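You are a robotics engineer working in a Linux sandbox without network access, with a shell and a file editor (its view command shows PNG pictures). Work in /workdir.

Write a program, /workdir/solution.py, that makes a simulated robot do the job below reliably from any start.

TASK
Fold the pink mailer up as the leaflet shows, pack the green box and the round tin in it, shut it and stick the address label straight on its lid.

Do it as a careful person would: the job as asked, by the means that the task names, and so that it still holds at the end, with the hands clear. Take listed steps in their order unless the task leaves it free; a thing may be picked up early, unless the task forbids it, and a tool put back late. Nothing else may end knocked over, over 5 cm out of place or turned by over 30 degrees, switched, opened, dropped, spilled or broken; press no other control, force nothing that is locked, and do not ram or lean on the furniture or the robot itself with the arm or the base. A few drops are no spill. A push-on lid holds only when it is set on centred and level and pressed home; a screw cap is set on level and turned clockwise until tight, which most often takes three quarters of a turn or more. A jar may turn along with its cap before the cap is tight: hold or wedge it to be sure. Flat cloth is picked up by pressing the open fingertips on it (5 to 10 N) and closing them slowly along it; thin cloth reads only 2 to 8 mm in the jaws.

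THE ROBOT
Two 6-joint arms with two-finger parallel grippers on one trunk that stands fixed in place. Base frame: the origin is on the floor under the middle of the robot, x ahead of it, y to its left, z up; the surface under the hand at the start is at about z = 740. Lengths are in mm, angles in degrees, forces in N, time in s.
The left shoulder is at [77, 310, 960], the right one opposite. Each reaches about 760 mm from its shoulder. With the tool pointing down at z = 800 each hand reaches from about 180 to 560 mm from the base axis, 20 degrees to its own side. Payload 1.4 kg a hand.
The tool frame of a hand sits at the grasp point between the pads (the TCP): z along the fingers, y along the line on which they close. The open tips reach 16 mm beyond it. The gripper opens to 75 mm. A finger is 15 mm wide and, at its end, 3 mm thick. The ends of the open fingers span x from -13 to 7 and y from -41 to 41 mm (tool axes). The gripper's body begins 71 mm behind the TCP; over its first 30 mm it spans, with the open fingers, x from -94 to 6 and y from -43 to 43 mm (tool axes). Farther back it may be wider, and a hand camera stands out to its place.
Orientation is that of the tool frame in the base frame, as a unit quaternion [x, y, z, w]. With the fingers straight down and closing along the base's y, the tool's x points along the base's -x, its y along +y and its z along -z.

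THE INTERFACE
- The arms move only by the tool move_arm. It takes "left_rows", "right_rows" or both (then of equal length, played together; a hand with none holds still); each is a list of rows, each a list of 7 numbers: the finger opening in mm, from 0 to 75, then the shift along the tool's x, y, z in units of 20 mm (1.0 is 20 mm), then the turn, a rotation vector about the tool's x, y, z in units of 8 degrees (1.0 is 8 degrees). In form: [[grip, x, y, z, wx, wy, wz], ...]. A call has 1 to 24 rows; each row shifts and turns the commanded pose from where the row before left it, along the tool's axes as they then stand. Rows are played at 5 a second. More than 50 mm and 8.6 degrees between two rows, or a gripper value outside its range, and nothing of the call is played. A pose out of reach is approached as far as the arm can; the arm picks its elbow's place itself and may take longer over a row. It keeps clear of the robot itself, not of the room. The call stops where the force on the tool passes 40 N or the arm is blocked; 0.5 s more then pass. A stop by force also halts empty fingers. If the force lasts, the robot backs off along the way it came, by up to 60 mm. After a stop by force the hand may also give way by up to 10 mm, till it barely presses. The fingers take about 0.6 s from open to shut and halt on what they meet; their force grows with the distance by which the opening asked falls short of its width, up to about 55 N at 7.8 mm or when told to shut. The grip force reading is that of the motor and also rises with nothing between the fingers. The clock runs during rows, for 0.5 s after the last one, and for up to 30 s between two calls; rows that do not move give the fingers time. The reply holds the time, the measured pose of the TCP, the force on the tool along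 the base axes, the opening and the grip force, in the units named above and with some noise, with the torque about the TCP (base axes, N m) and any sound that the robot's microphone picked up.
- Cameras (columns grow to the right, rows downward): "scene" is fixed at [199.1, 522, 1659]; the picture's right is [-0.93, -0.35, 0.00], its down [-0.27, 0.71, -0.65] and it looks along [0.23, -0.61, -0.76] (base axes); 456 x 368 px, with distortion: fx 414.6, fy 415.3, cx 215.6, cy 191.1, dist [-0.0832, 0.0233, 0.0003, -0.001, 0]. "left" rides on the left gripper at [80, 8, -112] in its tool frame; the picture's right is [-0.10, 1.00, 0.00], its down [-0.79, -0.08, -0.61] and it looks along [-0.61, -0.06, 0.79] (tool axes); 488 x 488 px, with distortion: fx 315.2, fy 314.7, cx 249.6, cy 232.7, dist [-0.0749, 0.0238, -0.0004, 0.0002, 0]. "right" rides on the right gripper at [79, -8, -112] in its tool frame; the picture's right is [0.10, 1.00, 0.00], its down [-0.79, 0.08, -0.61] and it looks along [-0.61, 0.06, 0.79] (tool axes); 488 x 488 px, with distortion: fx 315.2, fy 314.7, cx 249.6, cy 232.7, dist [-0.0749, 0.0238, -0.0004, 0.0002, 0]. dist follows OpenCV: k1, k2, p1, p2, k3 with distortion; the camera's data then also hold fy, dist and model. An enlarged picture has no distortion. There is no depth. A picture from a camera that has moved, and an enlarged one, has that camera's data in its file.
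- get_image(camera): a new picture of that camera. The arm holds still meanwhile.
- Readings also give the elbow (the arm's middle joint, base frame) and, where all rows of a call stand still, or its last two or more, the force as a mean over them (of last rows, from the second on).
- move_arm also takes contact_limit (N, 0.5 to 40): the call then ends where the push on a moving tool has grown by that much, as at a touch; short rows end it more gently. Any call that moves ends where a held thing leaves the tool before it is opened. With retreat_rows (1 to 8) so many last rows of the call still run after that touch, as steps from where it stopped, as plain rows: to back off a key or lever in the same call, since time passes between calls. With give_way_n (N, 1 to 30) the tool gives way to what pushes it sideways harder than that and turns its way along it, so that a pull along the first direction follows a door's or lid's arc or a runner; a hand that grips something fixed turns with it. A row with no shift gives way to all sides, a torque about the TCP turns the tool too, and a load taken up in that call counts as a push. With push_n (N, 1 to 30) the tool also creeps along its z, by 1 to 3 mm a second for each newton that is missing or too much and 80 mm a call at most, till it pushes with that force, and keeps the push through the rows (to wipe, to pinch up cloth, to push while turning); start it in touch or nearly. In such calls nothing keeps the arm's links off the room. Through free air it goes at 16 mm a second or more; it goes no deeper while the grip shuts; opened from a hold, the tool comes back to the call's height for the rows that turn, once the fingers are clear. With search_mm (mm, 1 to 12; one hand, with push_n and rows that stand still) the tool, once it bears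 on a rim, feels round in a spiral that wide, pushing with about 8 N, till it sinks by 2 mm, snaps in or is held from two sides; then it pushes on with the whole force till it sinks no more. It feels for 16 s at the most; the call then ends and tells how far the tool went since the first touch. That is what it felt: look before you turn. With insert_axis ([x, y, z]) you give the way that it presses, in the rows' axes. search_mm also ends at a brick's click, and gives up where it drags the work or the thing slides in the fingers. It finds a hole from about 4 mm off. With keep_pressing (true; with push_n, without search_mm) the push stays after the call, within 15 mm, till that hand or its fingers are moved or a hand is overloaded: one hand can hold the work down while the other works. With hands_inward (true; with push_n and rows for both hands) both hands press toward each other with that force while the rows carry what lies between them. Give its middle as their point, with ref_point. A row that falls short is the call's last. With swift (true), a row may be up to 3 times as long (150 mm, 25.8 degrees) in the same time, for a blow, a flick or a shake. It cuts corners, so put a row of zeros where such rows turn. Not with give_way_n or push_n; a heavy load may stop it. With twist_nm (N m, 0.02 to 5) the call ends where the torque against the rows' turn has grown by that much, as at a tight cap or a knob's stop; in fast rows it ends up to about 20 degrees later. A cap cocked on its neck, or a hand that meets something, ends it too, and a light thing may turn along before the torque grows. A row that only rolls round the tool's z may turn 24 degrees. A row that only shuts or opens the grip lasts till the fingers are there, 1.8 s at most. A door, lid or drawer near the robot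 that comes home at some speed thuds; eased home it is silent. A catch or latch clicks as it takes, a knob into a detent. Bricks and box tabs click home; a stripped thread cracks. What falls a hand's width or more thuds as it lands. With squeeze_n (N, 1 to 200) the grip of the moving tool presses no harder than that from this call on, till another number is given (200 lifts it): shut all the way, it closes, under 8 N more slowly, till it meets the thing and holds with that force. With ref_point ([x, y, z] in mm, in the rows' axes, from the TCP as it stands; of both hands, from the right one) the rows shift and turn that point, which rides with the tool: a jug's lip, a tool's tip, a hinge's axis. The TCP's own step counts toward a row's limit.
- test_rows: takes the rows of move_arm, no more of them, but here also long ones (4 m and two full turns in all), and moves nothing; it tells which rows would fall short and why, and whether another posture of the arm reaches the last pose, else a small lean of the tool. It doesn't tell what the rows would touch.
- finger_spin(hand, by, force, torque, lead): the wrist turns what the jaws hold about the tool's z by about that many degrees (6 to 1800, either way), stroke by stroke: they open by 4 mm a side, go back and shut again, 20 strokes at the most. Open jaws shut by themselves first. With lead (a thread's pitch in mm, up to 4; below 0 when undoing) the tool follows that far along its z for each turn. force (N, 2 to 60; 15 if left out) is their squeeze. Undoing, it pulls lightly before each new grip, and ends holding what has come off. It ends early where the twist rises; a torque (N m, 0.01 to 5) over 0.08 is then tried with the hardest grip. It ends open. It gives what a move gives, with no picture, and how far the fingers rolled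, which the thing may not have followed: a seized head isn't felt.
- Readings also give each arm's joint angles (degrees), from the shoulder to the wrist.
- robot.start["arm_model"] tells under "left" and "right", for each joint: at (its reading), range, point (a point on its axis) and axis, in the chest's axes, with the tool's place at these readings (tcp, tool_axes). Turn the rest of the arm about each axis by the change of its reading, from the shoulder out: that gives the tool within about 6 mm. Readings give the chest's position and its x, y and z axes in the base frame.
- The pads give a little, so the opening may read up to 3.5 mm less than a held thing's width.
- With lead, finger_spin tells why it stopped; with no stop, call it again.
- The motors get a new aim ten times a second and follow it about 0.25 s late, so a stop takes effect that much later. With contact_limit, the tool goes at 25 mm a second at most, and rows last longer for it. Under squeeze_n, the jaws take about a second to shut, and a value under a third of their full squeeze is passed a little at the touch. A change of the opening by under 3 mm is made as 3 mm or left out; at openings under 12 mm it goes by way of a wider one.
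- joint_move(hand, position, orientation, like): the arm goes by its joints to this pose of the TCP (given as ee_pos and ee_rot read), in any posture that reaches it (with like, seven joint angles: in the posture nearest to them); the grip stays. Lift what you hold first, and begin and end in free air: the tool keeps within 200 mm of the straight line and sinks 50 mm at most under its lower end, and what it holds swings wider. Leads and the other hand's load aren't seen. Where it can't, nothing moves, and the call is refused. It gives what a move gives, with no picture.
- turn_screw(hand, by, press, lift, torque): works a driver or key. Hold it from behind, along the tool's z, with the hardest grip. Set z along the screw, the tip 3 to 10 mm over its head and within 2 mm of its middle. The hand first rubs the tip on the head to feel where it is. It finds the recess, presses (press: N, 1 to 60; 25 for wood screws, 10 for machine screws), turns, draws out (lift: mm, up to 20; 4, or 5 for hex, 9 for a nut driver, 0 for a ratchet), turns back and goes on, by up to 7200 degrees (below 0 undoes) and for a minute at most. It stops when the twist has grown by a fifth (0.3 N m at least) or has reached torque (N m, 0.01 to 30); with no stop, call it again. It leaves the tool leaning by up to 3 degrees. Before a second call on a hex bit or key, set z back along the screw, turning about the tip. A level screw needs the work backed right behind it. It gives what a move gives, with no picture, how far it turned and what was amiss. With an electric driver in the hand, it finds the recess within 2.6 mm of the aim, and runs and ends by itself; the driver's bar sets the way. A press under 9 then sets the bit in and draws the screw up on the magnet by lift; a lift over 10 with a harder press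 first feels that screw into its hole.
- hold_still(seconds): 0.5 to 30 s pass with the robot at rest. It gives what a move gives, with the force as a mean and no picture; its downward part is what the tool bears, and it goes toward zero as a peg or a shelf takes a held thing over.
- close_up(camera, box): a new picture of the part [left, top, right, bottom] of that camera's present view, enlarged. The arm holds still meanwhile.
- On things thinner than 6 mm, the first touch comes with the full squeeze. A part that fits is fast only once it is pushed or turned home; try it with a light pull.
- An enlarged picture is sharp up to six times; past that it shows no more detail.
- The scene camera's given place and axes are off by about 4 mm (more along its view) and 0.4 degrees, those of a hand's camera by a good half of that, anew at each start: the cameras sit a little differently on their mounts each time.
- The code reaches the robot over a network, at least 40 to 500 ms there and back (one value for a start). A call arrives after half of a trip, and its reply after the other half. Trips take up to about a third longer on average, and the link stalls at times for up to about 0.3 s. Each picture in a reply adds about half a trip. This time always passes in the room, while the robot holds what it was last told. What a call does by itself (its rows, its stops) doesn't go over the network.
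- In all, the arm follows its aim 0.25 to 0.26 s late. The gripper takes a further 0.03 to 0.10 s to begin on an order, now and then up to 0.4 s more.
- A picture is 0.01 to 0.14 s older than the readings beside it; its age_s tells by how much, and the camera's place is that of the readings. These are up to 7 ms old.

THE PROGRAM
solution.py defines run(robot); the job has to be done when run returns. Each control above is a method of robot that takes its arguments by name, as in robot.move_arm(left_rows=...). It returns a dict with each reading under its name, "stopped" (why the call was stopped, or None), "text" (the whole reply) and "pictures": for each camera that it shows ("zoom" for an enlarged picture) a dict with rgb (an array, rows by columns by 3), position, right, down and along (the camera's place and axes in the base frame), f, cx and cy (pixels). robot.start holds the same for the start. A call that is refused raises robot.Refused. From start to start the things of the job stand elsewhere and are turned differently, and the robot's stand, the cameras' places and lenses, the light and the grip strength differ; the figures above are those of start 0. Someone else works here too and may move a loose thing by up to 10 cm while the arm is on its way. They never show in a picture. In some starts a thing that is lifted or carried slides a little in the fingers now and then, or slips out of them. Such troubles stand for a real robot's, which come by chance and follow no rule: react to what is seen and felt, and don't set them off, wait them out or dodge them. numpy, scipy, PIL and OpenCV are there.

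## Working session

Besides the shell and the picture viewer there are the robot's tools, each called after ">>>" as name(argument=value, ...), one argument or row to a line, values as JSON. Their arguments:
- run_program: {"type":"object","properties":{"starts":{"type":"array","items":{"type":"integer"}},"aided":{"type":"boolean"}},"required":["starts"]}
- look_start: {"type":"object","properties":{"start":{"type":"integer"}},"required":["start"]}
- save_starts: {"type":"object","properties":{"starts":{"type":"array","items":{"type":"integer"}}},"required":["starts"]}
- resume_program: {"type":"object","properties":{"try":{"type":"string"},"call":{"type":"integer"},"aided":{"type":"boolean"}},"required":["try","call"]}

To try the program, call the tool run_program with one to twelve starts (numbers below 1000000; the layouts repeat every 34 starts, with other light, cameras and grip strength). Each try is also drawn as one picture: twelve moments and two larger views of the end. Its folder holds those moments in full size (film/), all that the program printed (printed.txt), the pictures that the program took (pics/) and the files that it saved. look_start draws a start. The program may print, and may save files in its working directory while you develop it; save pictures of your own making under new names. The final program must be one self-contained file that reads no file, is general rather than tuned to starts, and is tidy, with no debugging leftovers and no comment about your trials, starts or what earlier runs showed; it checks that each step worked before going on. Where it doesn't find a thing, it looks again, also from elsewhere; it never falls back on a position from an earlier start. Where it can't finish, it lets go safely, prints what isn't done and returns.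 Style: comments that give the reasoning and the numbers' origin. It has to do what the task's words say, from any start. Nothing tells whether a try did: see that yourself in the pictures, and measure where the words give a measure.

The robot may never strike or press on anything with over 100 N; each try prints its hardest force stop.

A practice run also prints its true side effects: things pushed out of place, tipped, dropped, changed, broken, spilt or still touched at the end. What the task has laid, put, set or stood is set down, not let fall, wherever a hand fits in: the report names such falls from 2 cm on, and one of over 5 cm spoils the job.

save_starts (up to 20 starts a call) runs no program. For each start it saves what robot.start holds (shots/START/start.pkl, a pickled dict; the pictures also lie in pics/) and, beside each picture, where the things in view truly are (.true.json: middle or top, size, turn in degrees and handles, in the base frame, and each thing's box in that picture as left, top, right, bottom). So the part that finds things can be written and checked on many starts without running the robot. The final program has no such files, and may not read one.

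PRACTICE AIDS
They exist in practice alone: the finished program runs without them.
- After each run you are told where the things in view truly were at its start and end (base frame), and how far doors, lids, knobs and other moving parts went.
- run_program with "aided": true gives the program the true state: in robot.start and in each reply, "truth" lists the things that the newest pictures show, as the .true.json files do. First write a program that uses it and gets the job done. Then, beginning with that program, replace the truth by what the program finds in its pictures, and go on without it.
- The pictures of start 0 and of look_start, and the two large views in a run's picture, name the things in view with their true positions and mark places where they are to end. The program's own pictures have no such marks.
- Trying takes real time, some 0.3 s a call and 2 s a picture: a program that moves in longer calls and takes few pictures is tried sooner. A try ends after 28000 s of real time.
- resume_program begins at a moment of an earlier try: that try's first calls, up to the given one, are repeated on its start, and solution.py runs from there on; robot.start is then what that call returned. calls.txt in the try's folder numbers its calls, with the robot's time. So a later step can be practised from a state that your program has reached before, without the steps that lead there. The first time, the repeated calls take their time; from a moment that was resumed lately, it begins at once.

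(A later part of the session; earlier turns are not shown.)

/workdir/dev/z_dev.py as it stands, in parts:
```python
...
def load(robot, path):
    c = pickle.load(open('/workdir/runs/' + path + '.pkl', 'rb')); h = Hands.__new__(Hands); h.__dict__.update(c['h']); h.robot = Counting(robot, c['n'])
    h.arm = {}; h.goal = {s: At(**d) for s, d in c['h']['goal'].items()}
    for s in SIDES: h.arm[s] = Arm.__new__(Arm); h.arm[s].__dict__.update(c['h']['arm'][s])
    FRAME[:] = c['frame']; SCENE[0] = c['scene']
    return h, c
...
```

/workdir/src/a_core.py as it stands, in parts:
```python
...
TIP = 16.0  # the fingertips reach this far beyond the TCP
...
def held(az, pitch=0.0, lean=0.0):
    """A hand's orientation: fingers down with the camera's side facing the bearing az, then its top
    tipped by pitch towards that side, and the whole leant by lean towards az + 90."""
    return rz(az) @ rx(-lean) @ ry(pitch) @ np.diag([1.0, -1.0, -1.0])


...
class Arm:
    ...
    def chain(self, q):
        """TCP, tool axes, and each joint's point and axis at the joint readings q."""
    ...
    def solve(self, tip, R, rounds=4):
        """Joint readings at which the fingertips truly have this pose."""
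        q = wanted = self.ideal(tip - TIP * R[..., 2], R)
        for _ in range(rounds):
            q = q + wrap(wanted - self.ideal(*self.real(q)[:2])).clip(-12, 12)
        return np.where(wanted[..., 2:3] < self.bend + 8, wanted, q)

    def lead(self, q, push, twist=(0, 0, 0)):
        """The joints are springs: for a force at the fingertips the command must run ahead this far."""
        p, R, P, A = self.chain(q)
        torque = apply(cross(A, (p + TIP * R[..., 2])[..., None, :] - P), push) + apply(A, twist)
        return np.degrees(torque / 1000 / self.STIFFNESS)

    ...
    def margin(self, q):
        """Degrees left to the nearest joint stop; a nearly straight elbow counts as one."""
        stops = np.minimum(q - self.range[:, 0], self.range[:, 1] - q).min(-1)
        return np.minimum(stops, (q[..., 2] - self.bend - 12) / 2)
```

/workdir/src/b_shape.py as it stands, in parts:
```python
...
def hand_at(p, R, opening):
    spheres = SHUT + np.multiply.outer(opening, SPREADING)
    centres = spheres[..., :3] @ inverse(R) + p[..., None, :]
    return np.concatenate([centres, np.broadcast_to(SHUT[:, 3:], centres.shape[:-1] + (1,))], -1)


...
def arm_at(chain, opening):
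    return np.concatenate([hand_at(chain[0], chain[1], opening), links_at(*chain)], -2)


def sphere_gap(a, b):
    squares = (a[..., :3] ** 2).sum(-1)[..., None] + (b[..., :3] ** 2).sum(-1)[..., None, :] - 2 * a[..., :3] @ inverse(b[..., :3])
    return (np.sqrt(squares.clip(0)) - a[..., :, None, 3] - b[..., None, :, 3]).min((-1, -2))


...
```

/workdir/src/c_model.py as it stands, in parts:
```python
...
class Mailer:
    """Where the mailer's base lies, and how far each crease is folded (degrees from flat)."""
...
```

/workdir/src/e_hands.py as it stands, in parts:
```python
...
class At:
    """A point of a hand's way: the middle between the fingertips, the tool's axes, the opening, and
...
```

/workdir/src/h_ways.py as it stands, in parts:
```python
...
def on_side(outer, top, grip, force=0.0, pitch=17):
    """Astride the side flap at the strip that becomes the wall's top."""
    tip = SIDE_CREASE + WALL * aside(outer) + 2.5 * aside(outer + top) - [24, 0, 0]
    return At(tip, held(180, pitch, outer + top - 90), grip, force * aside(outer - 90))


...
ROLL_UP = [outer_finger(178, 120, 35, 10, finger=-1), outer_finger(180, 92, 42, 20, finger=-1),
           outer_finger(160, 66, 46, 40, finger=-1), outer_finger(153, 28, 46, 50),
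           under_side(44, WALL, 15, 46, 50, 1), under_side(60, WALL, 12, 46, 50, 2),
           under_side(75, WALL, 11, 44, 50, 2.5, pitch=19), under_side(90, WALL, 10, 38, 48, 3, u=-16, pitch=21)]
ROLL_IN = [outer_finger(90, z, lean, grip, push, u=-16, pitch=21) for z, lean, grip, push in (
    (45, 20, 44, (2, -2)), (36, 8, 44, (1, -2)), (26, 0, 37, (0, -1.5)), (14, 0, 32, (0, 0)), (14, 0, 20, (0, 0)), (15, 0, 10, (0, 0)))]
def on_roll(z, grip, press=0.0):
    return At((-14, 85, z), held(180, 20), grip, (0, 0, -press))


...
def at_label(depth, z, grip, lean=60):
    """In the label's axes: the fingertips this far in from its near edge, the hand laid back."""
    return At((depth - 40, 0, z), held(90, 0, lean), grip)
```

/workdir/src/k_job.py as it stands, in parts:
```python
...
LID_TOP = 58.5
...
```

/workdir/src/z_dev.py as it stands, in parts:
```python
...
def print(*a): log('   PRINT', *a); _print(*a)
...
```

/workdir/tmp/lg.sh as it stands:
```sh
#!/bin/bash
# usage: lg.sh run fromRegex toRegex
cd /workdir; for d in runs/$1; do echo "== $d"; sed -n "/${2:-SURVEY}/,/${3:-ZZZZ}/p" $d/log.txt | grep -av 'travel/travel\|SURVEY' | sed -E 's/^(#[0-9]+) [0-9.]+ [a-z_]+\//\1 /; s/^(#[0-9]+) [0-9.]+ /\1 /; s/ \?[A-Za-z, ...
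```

>>> resume_program(
  try="098_start218",
  call=221,
  aided=true,
)

```text
start 218: the program ran to its end; ended at 734 s after 266 calls; force stops 1, the hardest at 40 N; side effects: none; picture: runs/099_start218/film.png
truly, at the start (base frame, mm): pink mailer middle [321.0, -39.0, 741.0], turned -86.0 degrees; green box middle [362.0, 203.0, 749.0], turned -12.0 degrees; pink mailer inside top [325.0, -39.0, 743.0], turned -86.0 degrees; round tin middle [467.0, 218.0, 748.0], turned 32.0 degrees; address label middle [453.0, -302.0, 815.0], turned -99.0 degrees; blue plug middle [345.0, 551.0, 747.0], turned -174.0 degrees; green plug middle [305.0, 561.0, 747.0], turned -9.0 degrees; blue plug middle [385.0, 551.0, 747.0], turned -150.0 degrees; green plug middle [265.0, 561.0, 747.0], turned -12.0 degrees; blue lead middle [365.0, 428.0, 743.0]; green lead middle [285.0, 428.0, 743.0]; pink mailer right outer wall middle [330.0, -156.0, 741.0], turned to -0.0 degrees (shut 90.0, open 0.0); portable welder middle [474.0, 620.0, 776.0], turned -90.0 degrees; stylus stand middle [480.0, 460.0, 797.0], turned -90.0 degrees; pink mailer right wall top middle [332.0, -189.0, 741.0], turned to 0.0 degrees (shut 90.0, open 0.0); pink mailer right front ear middle [248.0, -154.0, 741.0], turned to -0.0 degrees (shut 90.0, open 0.0)
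truly, at the end (base frame, mm): address label middle [382.0, -34.0, 800.0], turned -104.0 degrees; pink mailer left wall top middle [394.0, 51.0, 800.0], turned to 84.1 degrees (shut 90.0, open 0.0); pink mailer left front ear middle [364.0, 59.0, 769.0], turned to 89.5 degrees (shut 90.0, open 0.0); pink mailer lid middle [374.0, -31.0, 797.0], turned to 91.5 degrees (shut 90.0, open 0.0); pink mailer left lid wing middle [392.0, 43.0, 776.0], turned to 90.9 degrees (shut 90.0, open 0.0); pink mailer left inner wall middle [393.0, 48.0, 772.0], turned to 95.2 degrees (shut 90.0, open 0.0); pink mailer left outer wall middle [394.0, 55.0, 771.0], turned to 89.5 degrees (shut 90.0, open 0.0); pink mailer front wall middle [320.0, -18.0, 770.0], turned to 89.3 degrees (shut 90.0, open 0.0); pink mailer tuck flap middle [323.0, -19.0, 769.0], turned to 88.0 degrees (shut 90.0, open 0.0); pink mailer right wall top middle [352.0, -114.0, 800.0], turned to 81.4 degrees (shut 90.0, open 0.0); pink mailer back wall middle [425.0, -44.0, 771.0], turned to 91.0 degrees (shut 90.0, open 0.0); label feeder middle [496.0, -309.0, 777.0], turned -99.0 degrees; pink mailer right inner wall middle [353.0, -110.0, 772.0], turned to 97.8 degrees (shut 90.0, open 0.0); pink mailer right outer wall middle [352.0, -117.0, 771.0], turned to 89.6 degrees (shut 90.0, open 0.0); purple bead middle [496.0, -710.0, 751.0], turned 90.0 degrees; bead tray middle [450.0, -775.0, 745.0], turned -90.0 degrees
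truly, parts that move: pink mailer right outer wall turns from 90 (shut) to 0 (open) degrees: -0 at the start, -4.9 to 90.4 on the way, 89.6 at the end; pink mailer right wall top turns from 90 (shut) to 0 (open) degrees: 0 at the start, -0.5 to 99 on the way, 81.4 at the end; pink mailer right front ear turns from 90 (shut) to 0 (open) degrees: -0 at the start, -23 to 150.3 on the way, 89.5 at the end; pink mailer right inner wall turns from 90 (shut) to 0 (open) degrees: 0 at the start, -3.6 to 110.6 on the way, 97.8 at the end; pink mailer left inner wall turns from 90 (shut) to 0 (open) degrees: 0 at the start, -5.4 to 107.3 on the way, 95.2 at the end; pink mailer left wall top turns from 90 (shut) to 0 (open) degrees: 0 at the start, 0 to 98.4 on the way, 84.1 at the end; pink mailer right back ear turns from 90 (shut) to 0 (open) degrees: 0 at the start, -13.3 to 150.8 on the way, 89.5 at the end; pink mailer left outer wall turns from 90 (shut) to 0 (open) degrees: -0 at the start, -0.4 to 90.5 on the way, 89.5 at the end
packing the tin: the tin slipped out
sticking the label on: out of reach, approached as far as the arm can: row 12 (row 12: the arm would meet the other arm; short by 7.0 mm and 1.0 degrees)
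sticking the label on: the label is nowhere to be seen
FAILED sticking the label on
```

View /workdir/runs/099_start218/film.png

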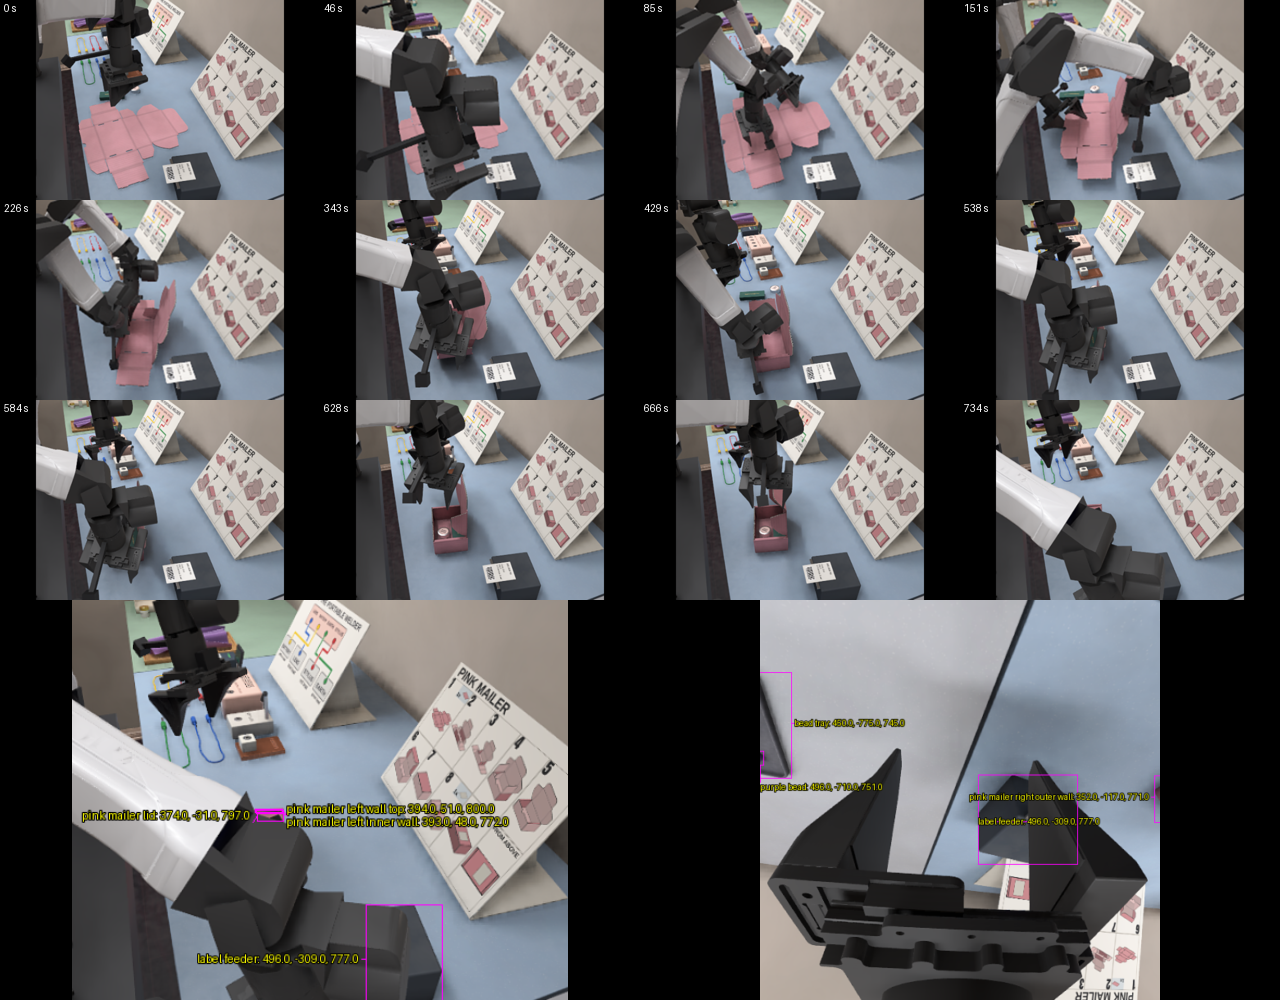

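```bash
cd /workdir && sed -i 's/; s\/\\| err\.\*\/\///' tmp/lg.sh && W=150 tmp/lg.sh "099*218" 'ck5' 'ck10' | grep -av 'let_go\|PLAN'
```

```text
== runs/099_start218
RESUME /workdir/runs/098_start218/ck5 0.0
#221 ===== ck5 @221 rolling wall
#226 LOOK l sup 0.80 err [0 -1 0] {} moved [1 -1 0] true [377.3 -54.4 -8.1] tilt 0 F=87 Lfe=94 Lw=6 Rfe=88 Rbe=89 Ro=42 Rt=23 | 1.3s
#228 hold_lid L4 at [101 59.7 114.9] d [0.5 -2.3 -0.2] r [-0.3 0.6 -0.3] F [-8.7 1.6 -0.7] w 59.0 
#229 hold_lid L3 at [60.2 61.1 117.1] d [-1.1 -0.9 -4.1] r [0.2 0.4 0.1] F [-0.1 0.8 -0.2] w 2.0 g 58 
#230 roll_side L3 at [47.3 65.6 114.2] d [-2.5 3.6 -7.1] r [0.9 0.4 0.4] F [-1.5 0.9 5.5] w 2.0 g 59 
#233 LOOK r sup 0.86 err [1 0 0] {} moved [-4 4 1] true [373.3 -51.4 -7.1] tilt 0 F=86 B=90 lid=2 tuck=1 Lfe=94 Lbe=87 Lw=4 | 0.2s
#235 roll_side R15 at [-15.5 -69 68.8] d [0.5 1.8 4.6] r [0.7 0.2 0.5] F [-0.9 -4.1 -0.4] w 47.0 
#236 roll_side R9 at [-12 -72 19.5] d [4 2 5.5] r [0.5 -1.4 0.1] F [1.4 1.8 2.3] w 31.8 
#237 roll_side R4 at [-12.3 -83.9 20 ] d [1.7 1.1 4 ] r [0.3 -0.5 -0.1] F [-0.1 1.3 0.7] w 8.4 g 47 
#238 seat_tabs R2 at [-11.2 -79.9 29.9] d [2.8 5.1 1.9] r [1.3 -0.4 0.3] F [-0.8 0.6 -1.8] w 21.6 
#239 seat_tabs R5 at [-12.2 -82.9 29.9] d [1.8 2.1 1.9] r [0.6 -0.4 0.1] F [0.2 -0.7 0.4] w 12.8 g 5 
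#240 seat_tabs R7 at [-14.6 -83.9 20.6] d [-0.6 1.1 -0.4] r [0.3 0.2 0.2] F [-0.3 -0.6 12 ] w 13.4 g 8 
 ! stopped in row 6 (right hand): the held thing left the tool; the commanded pose is now the measured one
#241 seat_tabs R6 at [-20.4 -83.8 4.2] d [-6.4 1.2 -16.8] r [0.4 1.1 0.1] F [3.5 2.9 -0.7] w 9.4 g 2 stopped in row 6 (right hand): the held thing lef
#242 seat_tabs L3 at [53 63.7 114 ] d [-1.5 5.3 -7.3] r [1.2 0.3 0.7] F [1.3 0.5 6.3] w 2.0 g 58 
#242 seat_tabs R10 at [-23.2 -88.3 2.1] d [-9.2 -3.3 -18.9] r [-0.5 2.2 0.2] F [1.8 3.8 7.9] w 9.2 g 5 
#243 seat_tabs R11 at [-16.5 -86.2 26.9] d [-2.5 -1.2 -1.1] r [-0.2 1 -0.2] F [-1.5 0 -3.1] w 21.8 
#244 seat_tabs R5 at [-14.8 -84.8 28.3] d [-0.8 0.2 0.3] r [-0.2 0.7 -0.2] F [1.5 1 0.8] w 8.8 g 32 
#245 seat_tabs R7 at [-16.7 -86.5 26.3] d [-2.7 -1.5 5.3] r [-0.3 1.1 -0.1] F [-0.1 2 18.9] w 8.8 g 31 
#246 seat_tabs R6 at [-21.7 -90.2 20.8] d [-7.7 -5.2 -0.2] r [-1.1 2 0.2] F [-0.2 -0.4 26.6] w 8.8 g 32 
 ! heard: click, click
#247 seat_tabs R11 at [-17.6 -87.4 24.9] d [-3.6 -2.4 -3.1] r [-0.6 1 0.1] F [-1.3 0.3 0.1] w 22.8 
#248 seat_tabs R5 at [-14.9 -85.3 26.9] d [-0.9 -0.3 -1.1] r [-0.1 0.7 -0.2] F [-0.7 0.5 -0.1] w 8.8 g 30 
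#249 roll_side R4 at [-21 -85.5 90.1] d [-1 -0.5 0.1] r [-0.6 0.8 -0.2] F [0.5 -1.4 -2.6] w 25.8 
#254 LOOK r sup 0.82 err [1 1 0] {} moved [0 0 0] true [374.3 -51.4 -7.1] tilt 0 B=89 lid=1 tuck=-1 Lfe=94 Lbe=87 Lw=6 Rt=81 | 0.1s
#254 ===== ck6 @252 bending the left flap
#258 hold_front R4 at [-55.7 -41.1 38.4] d [0.8 3.9 1.1] r [0.1 -0.3 0.1] F [-1.5 -1.7 3.1] w 29.8 
#259 hold_front R5 at [-55.6 -44.2 36.9] d [-0.3 0.8 -0.5] r [-0.2 -0.6 0 ] F [-1.3 1.2 4.6] w 2.6 g 58 
#260 shift R2 at [-54.9 -44.2 40.3] d [0.4 0.8 0.9] r [0.4 -0.6 0.3] F [0.4 0.5 -4 ] w 2.6 g 58 
#261 shift R7 at [-56.9 -46.3 38.1] d [-1.6 -1.3 -1.3] r [0.1 0.1 0.3] F [1.8 1.1 -0.4] w 2.4 g 58 
#262 carry R2 at [-57.7 -47.4 36.6] d [-2.4 -2.4 -0.8] r [-0.3 0.2 0.1] F [-2.9 0.3 6.5] w 2.4 g 58 
#265 LOOK l sup 0.91 err [2 0 0] {} moved [-3 -4 0] true [355.2 -116.4 -7.1] tilt 0 F=89 B=89 lid=1 Lfe=94 Lbe=86 Rfe=90 Ro=90 Rt=81 Ri=98 | 0.1s
#267 bend_side L3 at [-26.4 207.5 29.8] d [-4.4 -1.3 -2 ] r [-0.3 0.1 -0.3] F [0 1.5 1.8] w 55.6 
#268 bend_side R2 at [-56.3 -41.1 71.4] d [-1.5 -0.5 1 ] r [0.2 -0.1 0 ] F [-1.4 0.1 -3.2] w 2.4 g 58 
#269 bend_side L4 at [-19.8 169.8 28.5] d [2.2 -1 0.6] r [0 -0.2 -0.2] F [-0.6 0.3 1.7] w 55.6 
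#270 bend_side R6 at [-57.6 -42.3 36.4] d [-2.8 -1.7 -1 ] r [-0.4 0.4 -0.1] F [-1.8 -0.1 6.9] w 2.6 g 58 
#271 bend_side L8 at [-19.5 121.7 62.3] d [2.5 4.1 5.4] r [-0.4 0 0.6] F [-3.3 7.2 5.6] w 40.8 
#272 bend_side L4 at [-28.9 134.2 36.7] d [-4.9 3.1 -7.4] r [0.8 0.7 0.1] F [4.5 -0.6 -3.2] w 11.0 g 1 
#273 bend_side L15 at [-29.7 113.3 58.6] d [-5.7 25 -3.3] r [4 2.2 0.2] F [-1.6 11.7 -0.7] w 2.8 g 30 
#274 bend_side L8 at [-47 141.9 122.9] d [-1 0.9 4.5] r [-0.3 0.1 -0.2] F [0.5 0.1 -0.9] w 30.4 
#277 LOOK l sup 0.91 err [2 -1 -1] {} moved [-2 0 0] true [355.2 -116.4 -7.1] tilt 1 F=90 B=88 Lfe=94 Lbe=86 Lo=27 Rfe=90 Ro=90 Rt=81 Ri=98 | 0.2s
#281 LOOK l sup 0.92 err [3 1 -1] {} moved [-2 0 1] true [355.2 -117.4 -7.1] tilt 1 F=90 B=88 Lfe=94 Lbe=86 Lo=27 Rfe=90 Ro=90 Rt=81 Ri=98 | 0.2s
#283 bend_side L3 at [-24.3 209.9 30.5] d [-2.3 1.1 -1.3] r [0.1 0.3 -0.1] F [0.2 -0.1 2.5] w 56.0 
#284 bend_side R2 at [-53.8 -41 71.6] d [1.3 0.4 1.2] r [0 0.1 -0.1] F [0.7 -0.6 -3 ] w 2.4 g 58 
#285 bend_side L4 at [-22.4 172 26.6] d [-0.4 1.2 -1.2] r [0 0.3 0 ] F [-0.8 2 2.2] w 56.0 
#286 bend_side R6 at [-58 -44 36.7] d [-2.9 -2.6 -0.6] r [-0.4 0.5 0 ] F [0.5 -1.9 9.3] w 2.6 g 58 
#287 bend_side L8 at [-13.7 111.3 66.8] d [8.3 -6.3 9.8] r [-1.6 -1.6 -0.5] F [1.1 1.5 2.5] w 40.8 
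#288 bend_side L4 at [-13.1 132.6 52 ] d [10.9 1.5 7.8] r [-1 -2.1 0.6] F [4.5 1 -0.7] w 6.2 g 0 
#289 bend_side L15 at [-27 79.1 68.9] d [-3 -9.2 7 ] r [-1.4 0.1 -1 ] F [-2.8 3.9 1.3] w 0.0 
#290 bend_side L8 at [-41.2 141.7 117.2] d [4.7 0.7 -1.2] r [-0.2 -0.2 -0.1] F [0.3 -1.1 -2.9] w 30.0 
#293 LOOK l sup 0.90 err [0 -1 -1] {} moved [-2 -4 0] true [356.2 -120.4 -8.1] tilt 0 F=89 B=88 lid=-3 Lfe=94 Lbe=87 Lo=42 Rfe=90 Ro=90 Rt=81 Ri=98 | 
#293 ===== ck7 @291 rolling the left wall
#297 LOOK l sup 0.90 err [1 -1 -1] {} moved [0 1 1] true [356.2 -120.4 -8.1] tilt 0 F=89 B=88 lid=-3 Lfe=94 Lbe=87 Lo=42 Rfe=90 Ro=90 Rt=81 Ri=98 | 0.
#299 roll_side L15 at [-15.5 69.9 68.9] d [0.5 -0.8 4.7] r [-0.9 0.3 -0.2] F [-0.5 4.1 0.1] w 46.8 
#300 roll_side L9 at [-9.9 72.6 21.4] d [6.1 -1.4 7.4] r [-0.4 -1.4 0.5] F [0.9 0.2 3.2] w 31.0 
#301 roll_side L4 at [-9.9 83.6 21.7] d [4.1 -1.4 5.7] r [0.2 -0.7 -0.4] F [-3.3 3.3 3.3] w 8.6 g 46 
#302 seat_tabs L2 at [-15.8 86.8 23.1] d [-1.8 1.8 -4.9] r [0.8 1 -0.5] F [3.5 -3.1 -1.4] w 21.6 
#303 seat_tabs L5 at [-16.1 84.7 25.6] d [-2.1 -0.3 -2.4] r [0 1 -0.4] F [-0.2 0.5 0.3] w 9.2 g 9 
 ! heard: click, click
#304 seat_tabs L7 at [-22.7 88 6.8] d [-8.7 3 -14.2] r [0.1 2.4 -0.4] F [-1.6 2.1 10.2] w 9.4 g 6 
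#305 roll_side L9 at [-20.6 87.5 84.5] d [-0.6 2.5 -5.5] r [0 1 -0.2] F [-2.7 1.9 -2.4] w 26.4 
#309 LOOK l sup 0.88 err [1 -1 0] {} moved [-1 5 1] true [356.2 -116.4 -8.1] tilt 0 F=89 B=89 lid=-3 tuck=-1 Lfe=90 Lt=84 Rfe=90 Ro=90 Rt=81 Ri=98 | 0
#309 ===== ck8 @307 packing the green box
#312 hold_front R4 at [-59.1 -46.1 34.6] d [-2.6 -1.1 -2.7] r [-0.3 0.3 -0.2] F [-0.8 -0.8 1.8] w 29.6 
#313 hold_front R5 at [-55.8 -45.9 37.3] d [-0.5 -0.9 -0.1] r [-0.5 0.4 -0.2] F [1.6 -0.5 6.4] w 2.6 g 58 
#314 shift R2 at [-53.2 -44.1 41 ] d [2.1 0.9 1.6] r [0.2 -0.2 -0.5] F [4.3 2.2 -3.2] w 2.6 g 58 
#315 shift R5 at [-59.8 -47.3 37.9] d [-4.5 -2.3 -1.5] r [-0.3 0.7 -0.4] F [0.7 -1.1 0.4] w 2.6 g 58 
#316 carry R2 at [-60.2 -48.4 37 ] d [-5 -3.4 -0.4] r [-0.6 0.9 -0.5] F [-2.6 -1.2 6.1] w 2.6 g 58 
#320 FIND green box [364.3 198 749 ] -12.5 1.04 true [361.5 198.6 -12.1 749 ]
 GRIP green box [0 0 -10] (np.float64(0.0), np.float64(0.0))
 GRIP green box [0 0 -10] (np.float64(0.0), np.float64(0.0))
#323 LOOK l sup 0.90 err [-1 -1 0] {} moved [-3 -1 -1] true [347.2 -84.4 -9.1] tilt 0 lid=-3 tuck=-1 Lfe=90 Lt=84 Li=95 Lw=14 Rfe=90 Ro=90 Rt=81 Ri=98
#325 FIND green box [365.1 198.3 749 ] -12.3 1.0 true [361.5 198.6 -12.1 749 ]
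 GRIP green box [0 0 -10] (np.float64(0.0), np.float64(0.0))
#327 pack L5 at [-28.9 283.3 3.7] d [-0.4 -0.1 -0.3] r [-0.2 0.4 0.1] F [2.9 -0.4 0 ] w 65.6 
#328 pack L5 at [-29.4 284.6 3.6] d [-0.9 1.3 -0.4] r [0 0 0.1] F [3.7 -0.8 -1.6] w 43.4 g 0 
#329 pack L3 at [-27.4 286.3 73.4] d [1.2 3 -0.6] r [0 -0.2 0.1] F [0.6 -0.4 -2.7] w 41.2 g 14 
#331 pack L7 at [-0.8 0 7.2] d [-2.8 0 0.2] r [0 0 0] F [0.7 -0.1 1.6] w 41.2 g 14 
#332 pack L5 at [0 -0.5 31.5] d [-2 -0.5 -0.5] r [0.2 -0.1 0 ] F [1.2 -2.1 -2.1] w 56.2 
#333 pack L4 at [-29.9 -2.1 11.8] d [-1.9 -2.1 1.8] r [0.1 -0.2 0.1] F [-3.7 5.7 1 ] w 0.0 
#334 pack L3 at [17.8 -1.3 11.1] d [12.8 -1.3 1.1] r [-0.5 -2.2 0.2] F [-5 5 0] w 0.0 
#335 pack L6 at [-8 -0.9 100.1] d [2 -0.9 0.1] r [-0.2 -0.6 0.1] F [5.6 -6.7 -0.7] w 0.0 
#338 LOOK l sup 0.83 err [3 -2 1] {Rw: 6} moved [8 -1 0] true [354.2 -86.4 -9.1] tilt 0 lid=-3 tuck=-1 Lfe=90 Lo=90 Lt=84 Li=95 Lw=14 Rfe=90 Ro=90 Rt=
#338 ===== ck9 @336 packing the tin
#341 hold_front R4 at [-54.6 -48.8 36.6] d [1.9 -3.8 -0.7] r [-0.2 0.2 -0.3] F [-0.5 -0.1 3.6] w 29.6 
#342 hold_front R5 at [-54.3 -47.9 35.8] d [1 -2.9 -1.5] r [-0.8 -0.3 -0.3] F [-2.1 0.6 5.3] w 2.4 g 58 
#343 shift R2 at [-56.3 -46 38.2] d [-1 -1 -1.2] r [-0.3 0.3 0.1] F [1.9 0.5 -4.8] w 2.4 g 58 
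#344 shift R3 at [-58.8 -48.7 37.1] d [-3.5 -3.7 -2.3] r [-0.7 0.5 -0.2] F [1 0.1 0.5] w 2.4 g 58 
#345 carry R2 at [-58.9 -50.4 35.8] d [-3.6 -5.4 -1.6] r [-0.9 0.8 -0.5] F [-4.7 -2.4 11.9] w 2.4 g 58 
#349 FIND tin [467.4 212.7 748.5] 66.8 1.02 true [466.5 213.5 31.9 748 ]
 GRIP tin [2.4 -2.4 -9.4] (np.float64(20.0), np.float64(4.0))
 GRIP tin [2.4 -2.4 -9.4] (np.float64(20.0), np.float64(4.0))
#352 LOOK l sup 0.91 err [0 -2 0] {} moved [-3 4 0] true [347.2 -79.4 -8.1] tilt 0 lid=-3 tuck=-1 Lfe=90 Lo=90 Lt=84 Li=95 Lw=14 Rfe=90 Ro=90 Rt=81 | 
#354 FIND tin [467.1 212.1 748.5] 66.9 0.98 true [466.5 213.5 31.9 748 ]
 GRIP tin [2.4 -2.4 -9.4] (np.float64(20.0), np.float64(4.0))
#356 pack L5 at [71.7 307 4.1] d [-3.1 -1.1 0.1] r [-0.2 0.4 0.1] F [-1.6 0 3.3] w 65.0 
#357 pack L5 at [77.6 307.5 5 ] d [2.8 -0.6 1 ] r [0 -0.4 0 ] F [0.9 0.8 0.3] w 41.6 g 0 
#358 pack L3 at [74.1 307.6 73.8] d [-0.7 -0.5 -0.2] r [0.1 -0.2 -0.1] F [-5.5 1.1 -1.6] w 23.6 g 0 
#360 pack L7 at [-19.6 1.8 7.4] d [-1.6 1.8 0.4] r [0.1 0 0 ] F [-0.2 0.5 2.2] w 0.0 
 PRINT packing the tin: the tin slipped out
#364 LOOK l sup 0.91 err [1 -1 0] {} moved [0 2 0] true [347.2 -79.4 -8.1] tilt 0 lid=-3 tuck=-1 Lfe=90 Lt=84 Li=95 Lw=14 Rfe=90 Ro=90 Rt=81 Ri=98 | 0
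#368 FIND tin [490.7 162.9 748.5] -36.7 1.13 true [490.5 164.5 27.9 748 ]
 GRIP tin [-1.7 -3 -9.4] (np.float64(20.0), np.float64(4.0))
 GRIP tin [-1.7 -3 -9.4] (np.float64(20.0), np.float64(4.0))
#371 LOOK l sup 0.90 err [0 -2 -1] {} moved [-1 1 0] true [347.2 -79.4 -8.1] tilt 0 lid=-3 tuck=-1 Lfe=90 Lo=90 Lt=84 Li=95 Lw=14 Rfe=90 Ro=90 Rt=81 |
#373 FIND tin [490.2 163.6 748.5] -23.0 0.99 true [490.5 164.5 27.9 748 ]
 GRIP tin [-1.7 -3 -9.4] (np.float64(20.0), np.float64(4.0))
#375 pack L5 at [102.3 264 4 ] d [-2.2 0.6 0 ] r [-0.1 0 0.1] F [0.6 -0.2 3.7] w 66.0 
#376 pack L5 at [105.6 262.3 4.4] d [1.1 -1.1 0.4] r [0 -0.2 -0.3] F [6 0.6 -0.1] w 42.8 g 15 
#377 pack L3 at [103.9 262.8 74.4] d [-0.6 -0.6 0.4] r [0 -0.3 -0.1] F [10.3 -0.7 -1 ] w 42.8 g 16 
#379 pack L7 at [-19.4 -1.2 7.7] d [-1.4 -1.2 0.7] r [0.1 0.4 0.2] F [3.3 -3.6 0.4] w 42.8 g 16 
#380 pack L5 at [-17.1 -0.6 30.3] d [0.9 -0.6 -1.7] r [0.6 0.1 0.4] F [0.3 -0.5 -2 ] w 55.6 
#381 pack L3 at [-19.4 1.4 100 ] d [-1.4 1.4 0 ] r [0 0 -0.1] F [-0.3 0 -1.8] w 55.6 
#384 LOOK l sup 0.87 err [2 -2 1] {} moved [0 0 1] true [347.2 -81.4 -8.1] tilt 0 lid=-3 tuck=-1 Lfe=90 Lo=90 Lt=84 Li=95 Lw=14 Rfe=90 Ro=90 Rt=81 | 0
#384 ===== ck10 @382 placing the mailer
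```

```bash
cd /workdir && W=150 tmp/lg.sh "099*218" 'ck10' 'ZZZ' | grep -av 'let_go\|PLAN' | sed -E 's/ (L|R)(fe|be|o|t|i)=[0-9]+//g' | head -64; W=150 tmp/lg.sh "098*218" 'ck4' 'ck7' | grep -a 'bend_side\|LOOK' | grep -av 'L2\|R2\|L3\|R3'
```

```text
== runs/099_start218
#384 ===== ck10 @382 placing the mailer
#387 hold_front R4 at [-58.3 -47.1 34.1] d [-1.8 -2.1 -3.2] r [-0.2 0.2 -0.2] F [-0.5 -2.3 3.4] w 29.6 
#388 hold_front R5 at [-55.8 -48.4 34.1] d [-0.6 -3.4 -3.2] r [-0.8 0.5 -0.2] F [-0.9 0.8 1.2] w 2.4 g 58 
#389 shift R2 at [-54.6 -46 38.8] d [0.7 -1 -0.6] r [-0.2 0.2 -0.1] F [-0.1 -0.1 -3.9] w 2.4 g 58 
#390 shift R5 at [-55.2 -48 36.7] d [0.1 -3 -2.7] r [-0.8 0.6 -0.3] F [-0.4 -0.8 0.1] w 2.4 g 58 
#391 carry R2 at [-56.4 -50.3 33 ] d [-1.1 -5.3 -4.3] r [-1.3 1 -0.4] F [-1.8 -1.9 3.8] w 2.4 g 58 
#392 ===== ck11 @392 folding wing in
#396 LOOK l sup 0.87 err [2 -1 -1] {} moved [-1 -1 0] true [371.3 -46.4 -9.1] tilt 0 lid=-3 tuck=-1 Lw=14 
#398 hold_tuck L3 at [62.4 25 198.2] d [1.8 -1 -0.1] r [-0.2 -0.3 -0.1] F [-10.6 4.4 -3.2] w 39.6 
#399 hold_tuck L6 at [55.6 28 193.6] d [1.6 2 -4.8] r [0.3 -0.2 0.2] F [-6.2 2.6 1.9] w 2.0 g 58 
#402 LOOK r sup 0.77 err [5 0 -3] {Lw: 7} moved [-2 2 1] true [371.3 -45.4 -9.1] tilt 0 B=90 lid=-1 tuck=2 Lw=14
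#404 sweep R2 at [87.8 -143.9 137.3] d [2.6 0.8 0.9] r [0 0 -0.2] F [0.5 -0.9 2.1] w 0.0 
#405 sweep R3 at [76.4 -110.8 114.8] d [-0.7 -0.2 0.4] r [0 0.4 -0.3] F [-1.4 -1.2 1.2] w 0.0 
#406 sweep R11 at [38.3 -47.6 115.7] d [7.8 -1.2 1.3] r [-0.3 -1.8 -0.7] F [-3.6 -1.4 0.3] w 0.0 
#408 sweep R13 at [22.7 -158.7 190.9] d [0.4 0.1 1.5] r [0.2 -0.3 0.3] F [-2.2 2.7 -3.8] w 0.0 
#411 LOOK r sup 0.78 err [5 1 -3] {Lw: 12} moved [-3 2 3] true [373.3 -43.4 -9.1] tilt 0 F=89 B=90 lid=-1 tuck=1 Lw=14
#411 ===== ck12 @409 folding the left wing in
#416 LOOK r sup 0.78 err [4 1 -2] {Lw: 9} moved [-4 -2 3] true [374.3 -44.4 -9.1] tilt 0 lid=-2 Lw=14 Rw=91
#418 hold_tuck R3 at [55.4 -27.3 197.4] d [-2.3 -1.3 -0.9] r [0.1 0.2 -0.1] F [-2.6 -2.8 -0.4] w 40.0 
#419 hold_tuck R6 at [55.7 -26.2 196.8] d [1.7 -0.2 -1.6] r [-0.2 0.1 -0.1] F [-0.5 -2.2 6.3] w 2.0 g 58 
#422 LOOK l sup 0.89 err [1 -2 -1] {} moved [-1 1 0] true [377.3 -42.4 -11.1] tilt 0 F=89 B=90 lid=-3 tuck=2 Lw=14 Rw=91
#424 sweep L2 at [59.7 151.2 134.6] d [-0.7 -0.1 -1.8] r [-0.2 0.3 0 ] F [-5.1 -1.4 1 ] w 0.0 
#425 sweep L3 at [65.4 116.5 115.7] d [0.7 -0.1 1.3] r [-0.1 0 -0.3] F [-0.2 1.3 1.3] w 0.0 
#426 sweep L10 at [39.3 47.6 115.9] d [8.8 1.1 1.5] r [0 -2.3 0.4] F [-8.6 2 0.5] w 0.0 
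#428 sweep L13 at [21.2 158.8 188.9] d [-1 -0.1 -0.5] r [0 -0.1 0.4] F [2.3 0.6 -0.3] w 0.0 
#431 LOOK l sup 0.90 err [1 -2 0] {} moved [-1 2 0] true [377.3 -42.4 -12.1] tilt 0 F=90 B=90 lid=-3 tuck=3 Lw=91 Rw=91 
#431 ===== ck13 @429 bending the tuck flap
#433 bend_tuck R14 at [8.5 -25 167.8] d [-0.1 1 -1.1] r [-0.2 0 -0.1] F [-0.4 -2.8 8.4] w 2.0 g 58 
#435 bend_tuck R10 at [3.6 -34.8 219 ] d [1.6 1.5 3.5] r [0.3 -0.2 -0.1] F [1.6 4.5 1.2] w 30.0 
#438 LOOK r sup 0.92 err [0 2 0] {Rw: 6} moved [2 3 0] true [380.3 -41.4 -12.1] tilt 0 tuck=42 Lw=91 Rw=91 
#438 ===== ck14 @436 shutting the lid
#440 shut R2 at [56.1 -24.9 196.8] d [0 1.1 1.3] r [0.4 -0.5 0.4] F [4.4 5.4 4.5] w 60.2 
#441 shut R13 at [18.7 -26.8 133.1] d [14.5 -0.8 -2.8] r [0 -3.2 -0.1] F [-1 0.4 4.2] w 51.4 
#442 shut R5 at [8.7 -26.1 121.3] d [12.2 -0.1 2.7] r [0 -2.7 -0.2] F [2.2 2.1 4.5] w 34.0 
#443 shut R9 at [-26.6 -26.4 73.9] d [1.5 -0.4 2.6] r [0 -0.7 -0.2] F [0.6 1 3.6] w 34.0 
#444 shut R7 at [-47.8 -26.7 72.5] d [-1.2 -0.7 -2.8] r [-0.3 -0.1 0.1] F [-2 -3 1.9] w 60.2 
#445 shut R2 at [-47.7 -26.4 60.9] d [0.1 -0.4 -3 ] r [-0.3 -0.5 0.3] F [-2.8 -1 6.9] w 60.0 
#447 shut R10 at [-48.2 -24.1 134.5] d [-0.3 1.9 0.5] r [0.4 -0.3 0.5] F [-0.3 -0.9 -0.7] w 60.0 
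#450 LOOK r sup 0.80 err [1 1 0] {} moved [-9 -1 -2] true [371.3 -40.4 -14.1] tilt 0 lid=91 Lw=91 Rw=91 | 0
#450 ===== ck15 @448 sticking the label on
#452 FIND label [452.5 -307.4 815.3] -9.7 0.6 true [452 -306.5 -9.1 815 ]
#454 stick_label R5 at [112.2 -242.1 77.9] d [-2.3 0.8 0.6] r [-0.2 0.1 0 ] F [-1.5 -0.3 0.5] w 30.2 
#455 stick_label R3 at [115 -241.6 86.2] d [0.6 1.4 7.9] r [0 -1.8 -0.1] F [-5.2 -0.8 4.6] w 0.2 
#456 stick_label R8 at [99.4 -240.7 147 ] d [1.9 3.4 1.7] r [0.7 0.3 0.2] F [0.1 -0.9 -2.3] w 0.2 
#458 stick_label R6 at [-13.9 -2.7 92.6] d [1.1 -2.7 -3.9] r [0.2 0.2 -0.1] F [0.2 0.8 1.1] w 0.2 
#459 stick_label R6 at [-23.3 0.1 67.2] d [3.7 0.1 5.7] r [-0.2 -0.7 -0.3] F [-0.3 -3.6 4.2] w 0.2 
#461 stick_label L4 at [17.9 -1 83.8] d [-0.1 -1 0.3] r [-0.2 0.3 -0.2] F [-4.9 3.1 0.1] w 25.8 
#462 stick_label L8 at [16.6 -0.8 61.4] d [-1.4 -0.8 2.9] r [0 -0.3 0.1] F [-3.6 2.9 7.2] w 25.8 
#463 stick_label R3 at [-23.1 0.2 64.7] d [0.9 0.2 -1.8] r [0 0 -0.1] F [-0.1 1.5 -0.7] w 12.0 
 ! right hand out of reach, approached as far as the arm can: row 12 (row 12: the arm would meet the other arm; short by 7.0 mm and 1.0 degrees)
#464 stick_label R15 at [-61.2 2 82.5] d [2.8 2 -26 ] r [0.1 -5.3 0.1] F [-1.3 -0.8 -2.2] w 12.2 out of reach, approached as far as the arm can: row 1
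 PRINT sticking the label on: out of reach, approached as far as the arm can: row 12 (row 12: the arm would meet the other arm; short by 7.0 mm and 1.
 ! travel: hand has no free way to [281 -285 900] margin 33 gaps [160.3 88.9 103.4 127.7 139.6] from [76 35.9 37.4 218 19.5]
#468 LOOK l sup 0.84 err [1 5 -1] {} moved [-1 -1 0] true [371.3 -40.4 -14.1] tilt 0 F=89 B=91 lid=92 tuck=88 Lw=91 Rt=
 PRINT sticking the label on: the label is nowhere to be seen
#487 LOOK l sup 0.78 err [2 -1 0] {tuck: -8} moved [0 0 1] true [372.3 -35.4 -14.1] tilt 0 F=89 B=91 lid=92 tuck=88 Lw=91 Ro=
===== FAILED sticking the label on
 PRINT FAILED sticking the label on
#211 LOOK r true [377.3 -54.4 -8.1] tilt 0 F=88 B=71 Lfe=94 Lbe=87 Lw=6 Rfe=88 Rbe=89 | moved [-0.7 0.6 -0.1] | err [0.7 -0.6 0.1] {} 0.0s
#215 bend_side R4 at [-22.8 -173.6 25.7] d [-0.8 -2.8 -2.2] r [-0.5 0.1 -0.5] F [1.8 -2.3 0.3] w 56.0 
#216 bend_side L6 at [-57.5 47 36.4] d [-3.1 2.6 -1 ] r [0.4 0.1 -0.1] F [0.4 1.5 8.6] w 2.4 
#217 bend_side R8 at [-19.9 -119.2 58 ] d [2.1 -1.7 1 ] r [0.1 -0.7 -0.2] F [3.3 -3 -0.6] w 41.2 
#218 bend_side R4 at [-22.9 -136.3 41.6] d [1.1 -5.2 -2.6] r [-0.9 -0.2 -0.2] F [-2.6 0.8 2.4] w 2.4 
#219 bend_side R15 at [-26.4 -84.8 65.1] d [-2.4 3.5 3.2] r [0.9 0.3 0.4] F [-2.7 -6.2 -0.6] w 2.4 
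#220 bend_side R8 at [-44.6 -139.9 119.9] d [1.4 1.1 1.5] r [0.2 -0.2 0.1] F [0 1.1 -0.6] w 30.4 
#224 LOOK r true [376.3 -53.4 -8.1] tilt 0 F=88 B=71 Lfe=94 Lbe=87 Lw=6 Rfe=88 Rbe=89 | moved [-1 1 0] | err [1 -1 0] {} 0.0s
#230 LOOK l true [376.3 -53.4 -8.1] tilt 0 F=87 Lfe=94 Lw=6 Rfe=88 Rbe=89 Ro=42 Rt=23 | moved [0 0 0] | err [0 0 0] {'Rt': 7} 0.0s
#238 LOOK r true [371.3 -50.4 -8.1] tilt 0 F=86 B=90 lid=2 tuck=1 Lfe=94 Lbe=87 Lw=4 | moved [-5 3 0] | err [5 -3 0] {} 0.0s
#251 LOOK r true [372.3 -48.4 -8.1] tilt 0 B=90 lid=1 tuck=-2 Lfe=94 Lbe=86 Lw=6 Rt=70 | moved [1 2 0] | err [-1 -2 0] {'Rt': 15} 0.0s
#262 LOOK l true [354.2 -113.4 -4.1] tilt 0 F=88 B=88 lid=1 tuck=-1 Lfe=94 Lbe=86 Rfe=89 Ro=83 Rt=56 Ri=76 | moved [-3.8 -0.9 1 ] | err [3.8 0.9 -1 ] 
#266 bend_side L4 at [-20.3 170.3 29 ] d [1.7 -0.4 1.2] r [0.2 -0.2 -0.1] F [-1.6 0.5 1.1] w 56.0 
#267 bend_side R6 at [-54.2 -44.6 35.5] d [-1.9 -1.7 -1.9] r [-0.6 0 -0.1] F [-0.1 -0.8 8 ] w 2.4 
#268 bend_side L8 at [-16.8 117.2 59.7] d [5.2 -0.4 2.7] r [-0.3 -0.7 0.1] F [-1.7 3.1 1.8] w 41.2 
#269 bend_side L4 at [-26 133.5 41 ] d [-2 2.4 -3.2] r [0.7 0 0.2] F [3.4 -0.2 -1.6] w 11.6 
#270 bend_side L15 at [-28.1 86 63.7] d [-4.1 -2.3 1.8] r [-0.4 1 -0.9] F [-4.6 8.6 0 ] w 2.4 
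#271 bend_side L8 at [-46.6 139 122.6] d [-0.7 -2 4.1] r [-0.4 -0.1 -0.1] F [2.3 -3.2 -2.2] w 30.2 
#275 LOOK l true [358.2 -113.4 -5.1] tilt 0 F=87 B=87 lid=1 tuck=-1 Lfe=94 Lbe=87 Lo=43 Ro=83 Rt=56 Ri=76 | moved [4 0 -1] | err [-4 0 1] {} 0.0s
```

```bash
cd /workdir && grep -n "def hand_spheres" -A22 src/b_shape.py && cat > tmp/t1.py <<'EOF'
exec(open('tmp/load.py').read())
import pickle
class R0: Refused=Exception
class U(pickle.Unpickler):
    def persistent_load(s,k): return None if k=='robot' else Job if k=='DevJob' else globals()[k]
j,d=U(open('runs/099_start218/ck15.pkl','rb')).load()
def sph(side,at):
    a=j.at(side,at); arm=j.hands.arm[side]; q=arm.solve(a.tip,a.R); aim=q+arm.lead(q,a.push,a.twist); return arm_at(arm.chain(aim),at.grip), arm.margin(q)
def onm(depth,z,grip,lean=60): return at_label(depth+1,LID_TOP+z,grip,lean)
for az,pitch,lean in ((90,6,0),(90,6,-12),(90,20,0),(90,25,-10),(70,15,-10),(110,15,-10),(90,35,-5)):
    L,m=sph('left',At((18,0,LID_TOP),held(az,pitch,lean),26,(0,0,-8)))
    print(az,pitch,lean,round(m),[round(sphere_gap(sph('right',r)[0],L)) for r in (onm(12,3,0),onm(15,8,12),onm(4,9,12),onm(-20,14,12),onm(-25,30,12,55),onm(-25,50,12,50))])
j,d=U(open('runs/099_start218/ck7.pkl','rb')).load()
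print(j.mailer.folds)
m=Mailer(j.mailer.origin,j.mailer.R,j.mailer.folds)
for nm,at in (('side90',on_side(90,0,0,-3,19)),('side70',on_side(70,20,0,-2,19)),('side50',on_side(50,40,0,-1)),('side28',on_side(28,70,0,4)),('up',ROLL_UP[-1]),('in3',ROLL_IN[3]),('roll',on_roll(21,0,12))):
    a=j.at('left',at); s=hand_at(a.tip-TIP*a.R[:,2],a.R,a.grip); loc=(s[:,:3]-m.origin)@m.R
    hi=loc[:,2]>70; k=np.argmax(np.where(hi&(loc[:,2]-s[:,3]<163),loc[:,0]+s[:,3],-999)); print(nm,np.round(loc[k]),s[k,3])
EOF
python3 tmp/t1.py
```

```text
3:def hand_spheres(opening):
4-    """The gripper as spheres (x, y, z, radius) in tool axes, from its given size and its outline."""
5-    out = []
6-    for z, back, thick in ((12, -7, 3), (4, -14, 4), (-6, -23, 5.5), (-18, -33, 8), (-30, -44, 12),
7-                           (-43, -58, 17), (-57, -90, 23)):
8-        r = max(thick / 2, 2.5)
9-        for x in np.linspace(6 - r, back + r, int((6 - back) / max(1.6 * r, 9)) + 1):
10-            out += [(x, s * (opening + thick) / 2, z, r) for s in (-1, 1)]
11-    out += [(x, y, -77, 11) for x in np.linspace(-84, -4, 5) for y in np.linspace(-33, 33, 4)]
12-    out += [(-44, 0, z, 30) for z in (-105, -130, -155, -180)] + [(-84, 0, -97, 15)]
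13-    out += [(x, 0, -122, 7) for x in (0, 15, 30, 45, 60)] + [(88, 0, -120, 17)]
14-    return np.array(out, float)
15-
16-
17-SHUT, SPREADING = hand_spheres(0), hand_spheres(1) - hand_spheres(0)
18-
19-
20-def hand_at(p, R, opening):
21-    spheres = SHUT + np.multiply.outer(opening, SPREADING)
22-    centres = spheres[..., :3] @ inverse(R) + p[..., None, :]
23-    return np.concatenate([centres, np.broadcast_to(SHUT[:, 3:], centres.shape[:-1] + (1,))], -1)
24-
25-
90 6 0 17 [18, 9, 20, 41, 25, 2]
90 6 -12 -7 [-10, -14, -12, -8, -31, -49]
90 20 0 25 [14, 6, 16, 37, 36, 29]
90 25 -10 18 [27, 21, 31, 54, 46, 23]
70 15 -10 5 [27, 20, 23, 23, 5, -17]
110 15 -10 16 [24, 17, 27, 50, 38, 17]
90 35 -5 27 [19, 12, 22, 45, 45, 41]
{'base': 0.0, 'front': 88, 'back': 89, 'lid': np.float64(-3.0446629751023777), 'tuck': np.float64(-4.639822257434267), 'left front ear': np.float64(95.7697338409425), 'left back ear': np.float64(89.26428771288508), 'left wing': np.float64(11.478711394806432), 'left outer': np.float64(40.97668977172322), 'left top': np.float64(38.48697473379175), 'left inner': np.float64(4.3554991909777625), 'right front ear': 89, 'right back ear': 89, 'right wing': np.float64(1.3924620479645036), 'right outer': 90, 'right top': 82, 'right inner': 97}
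side90 [ 26.  77. 156.] 11.5
side70 [ 26.  97. 153.] 11.5
side50 [ 30. 114. 141.] 11.5
side28 [ 30. 115. 121.] 11.5
up [ 31. 102. 162.] 11.5
in3 [ 31.  46. 110.] 11.5
roll [ 35.  73. 116.] 11.5
```

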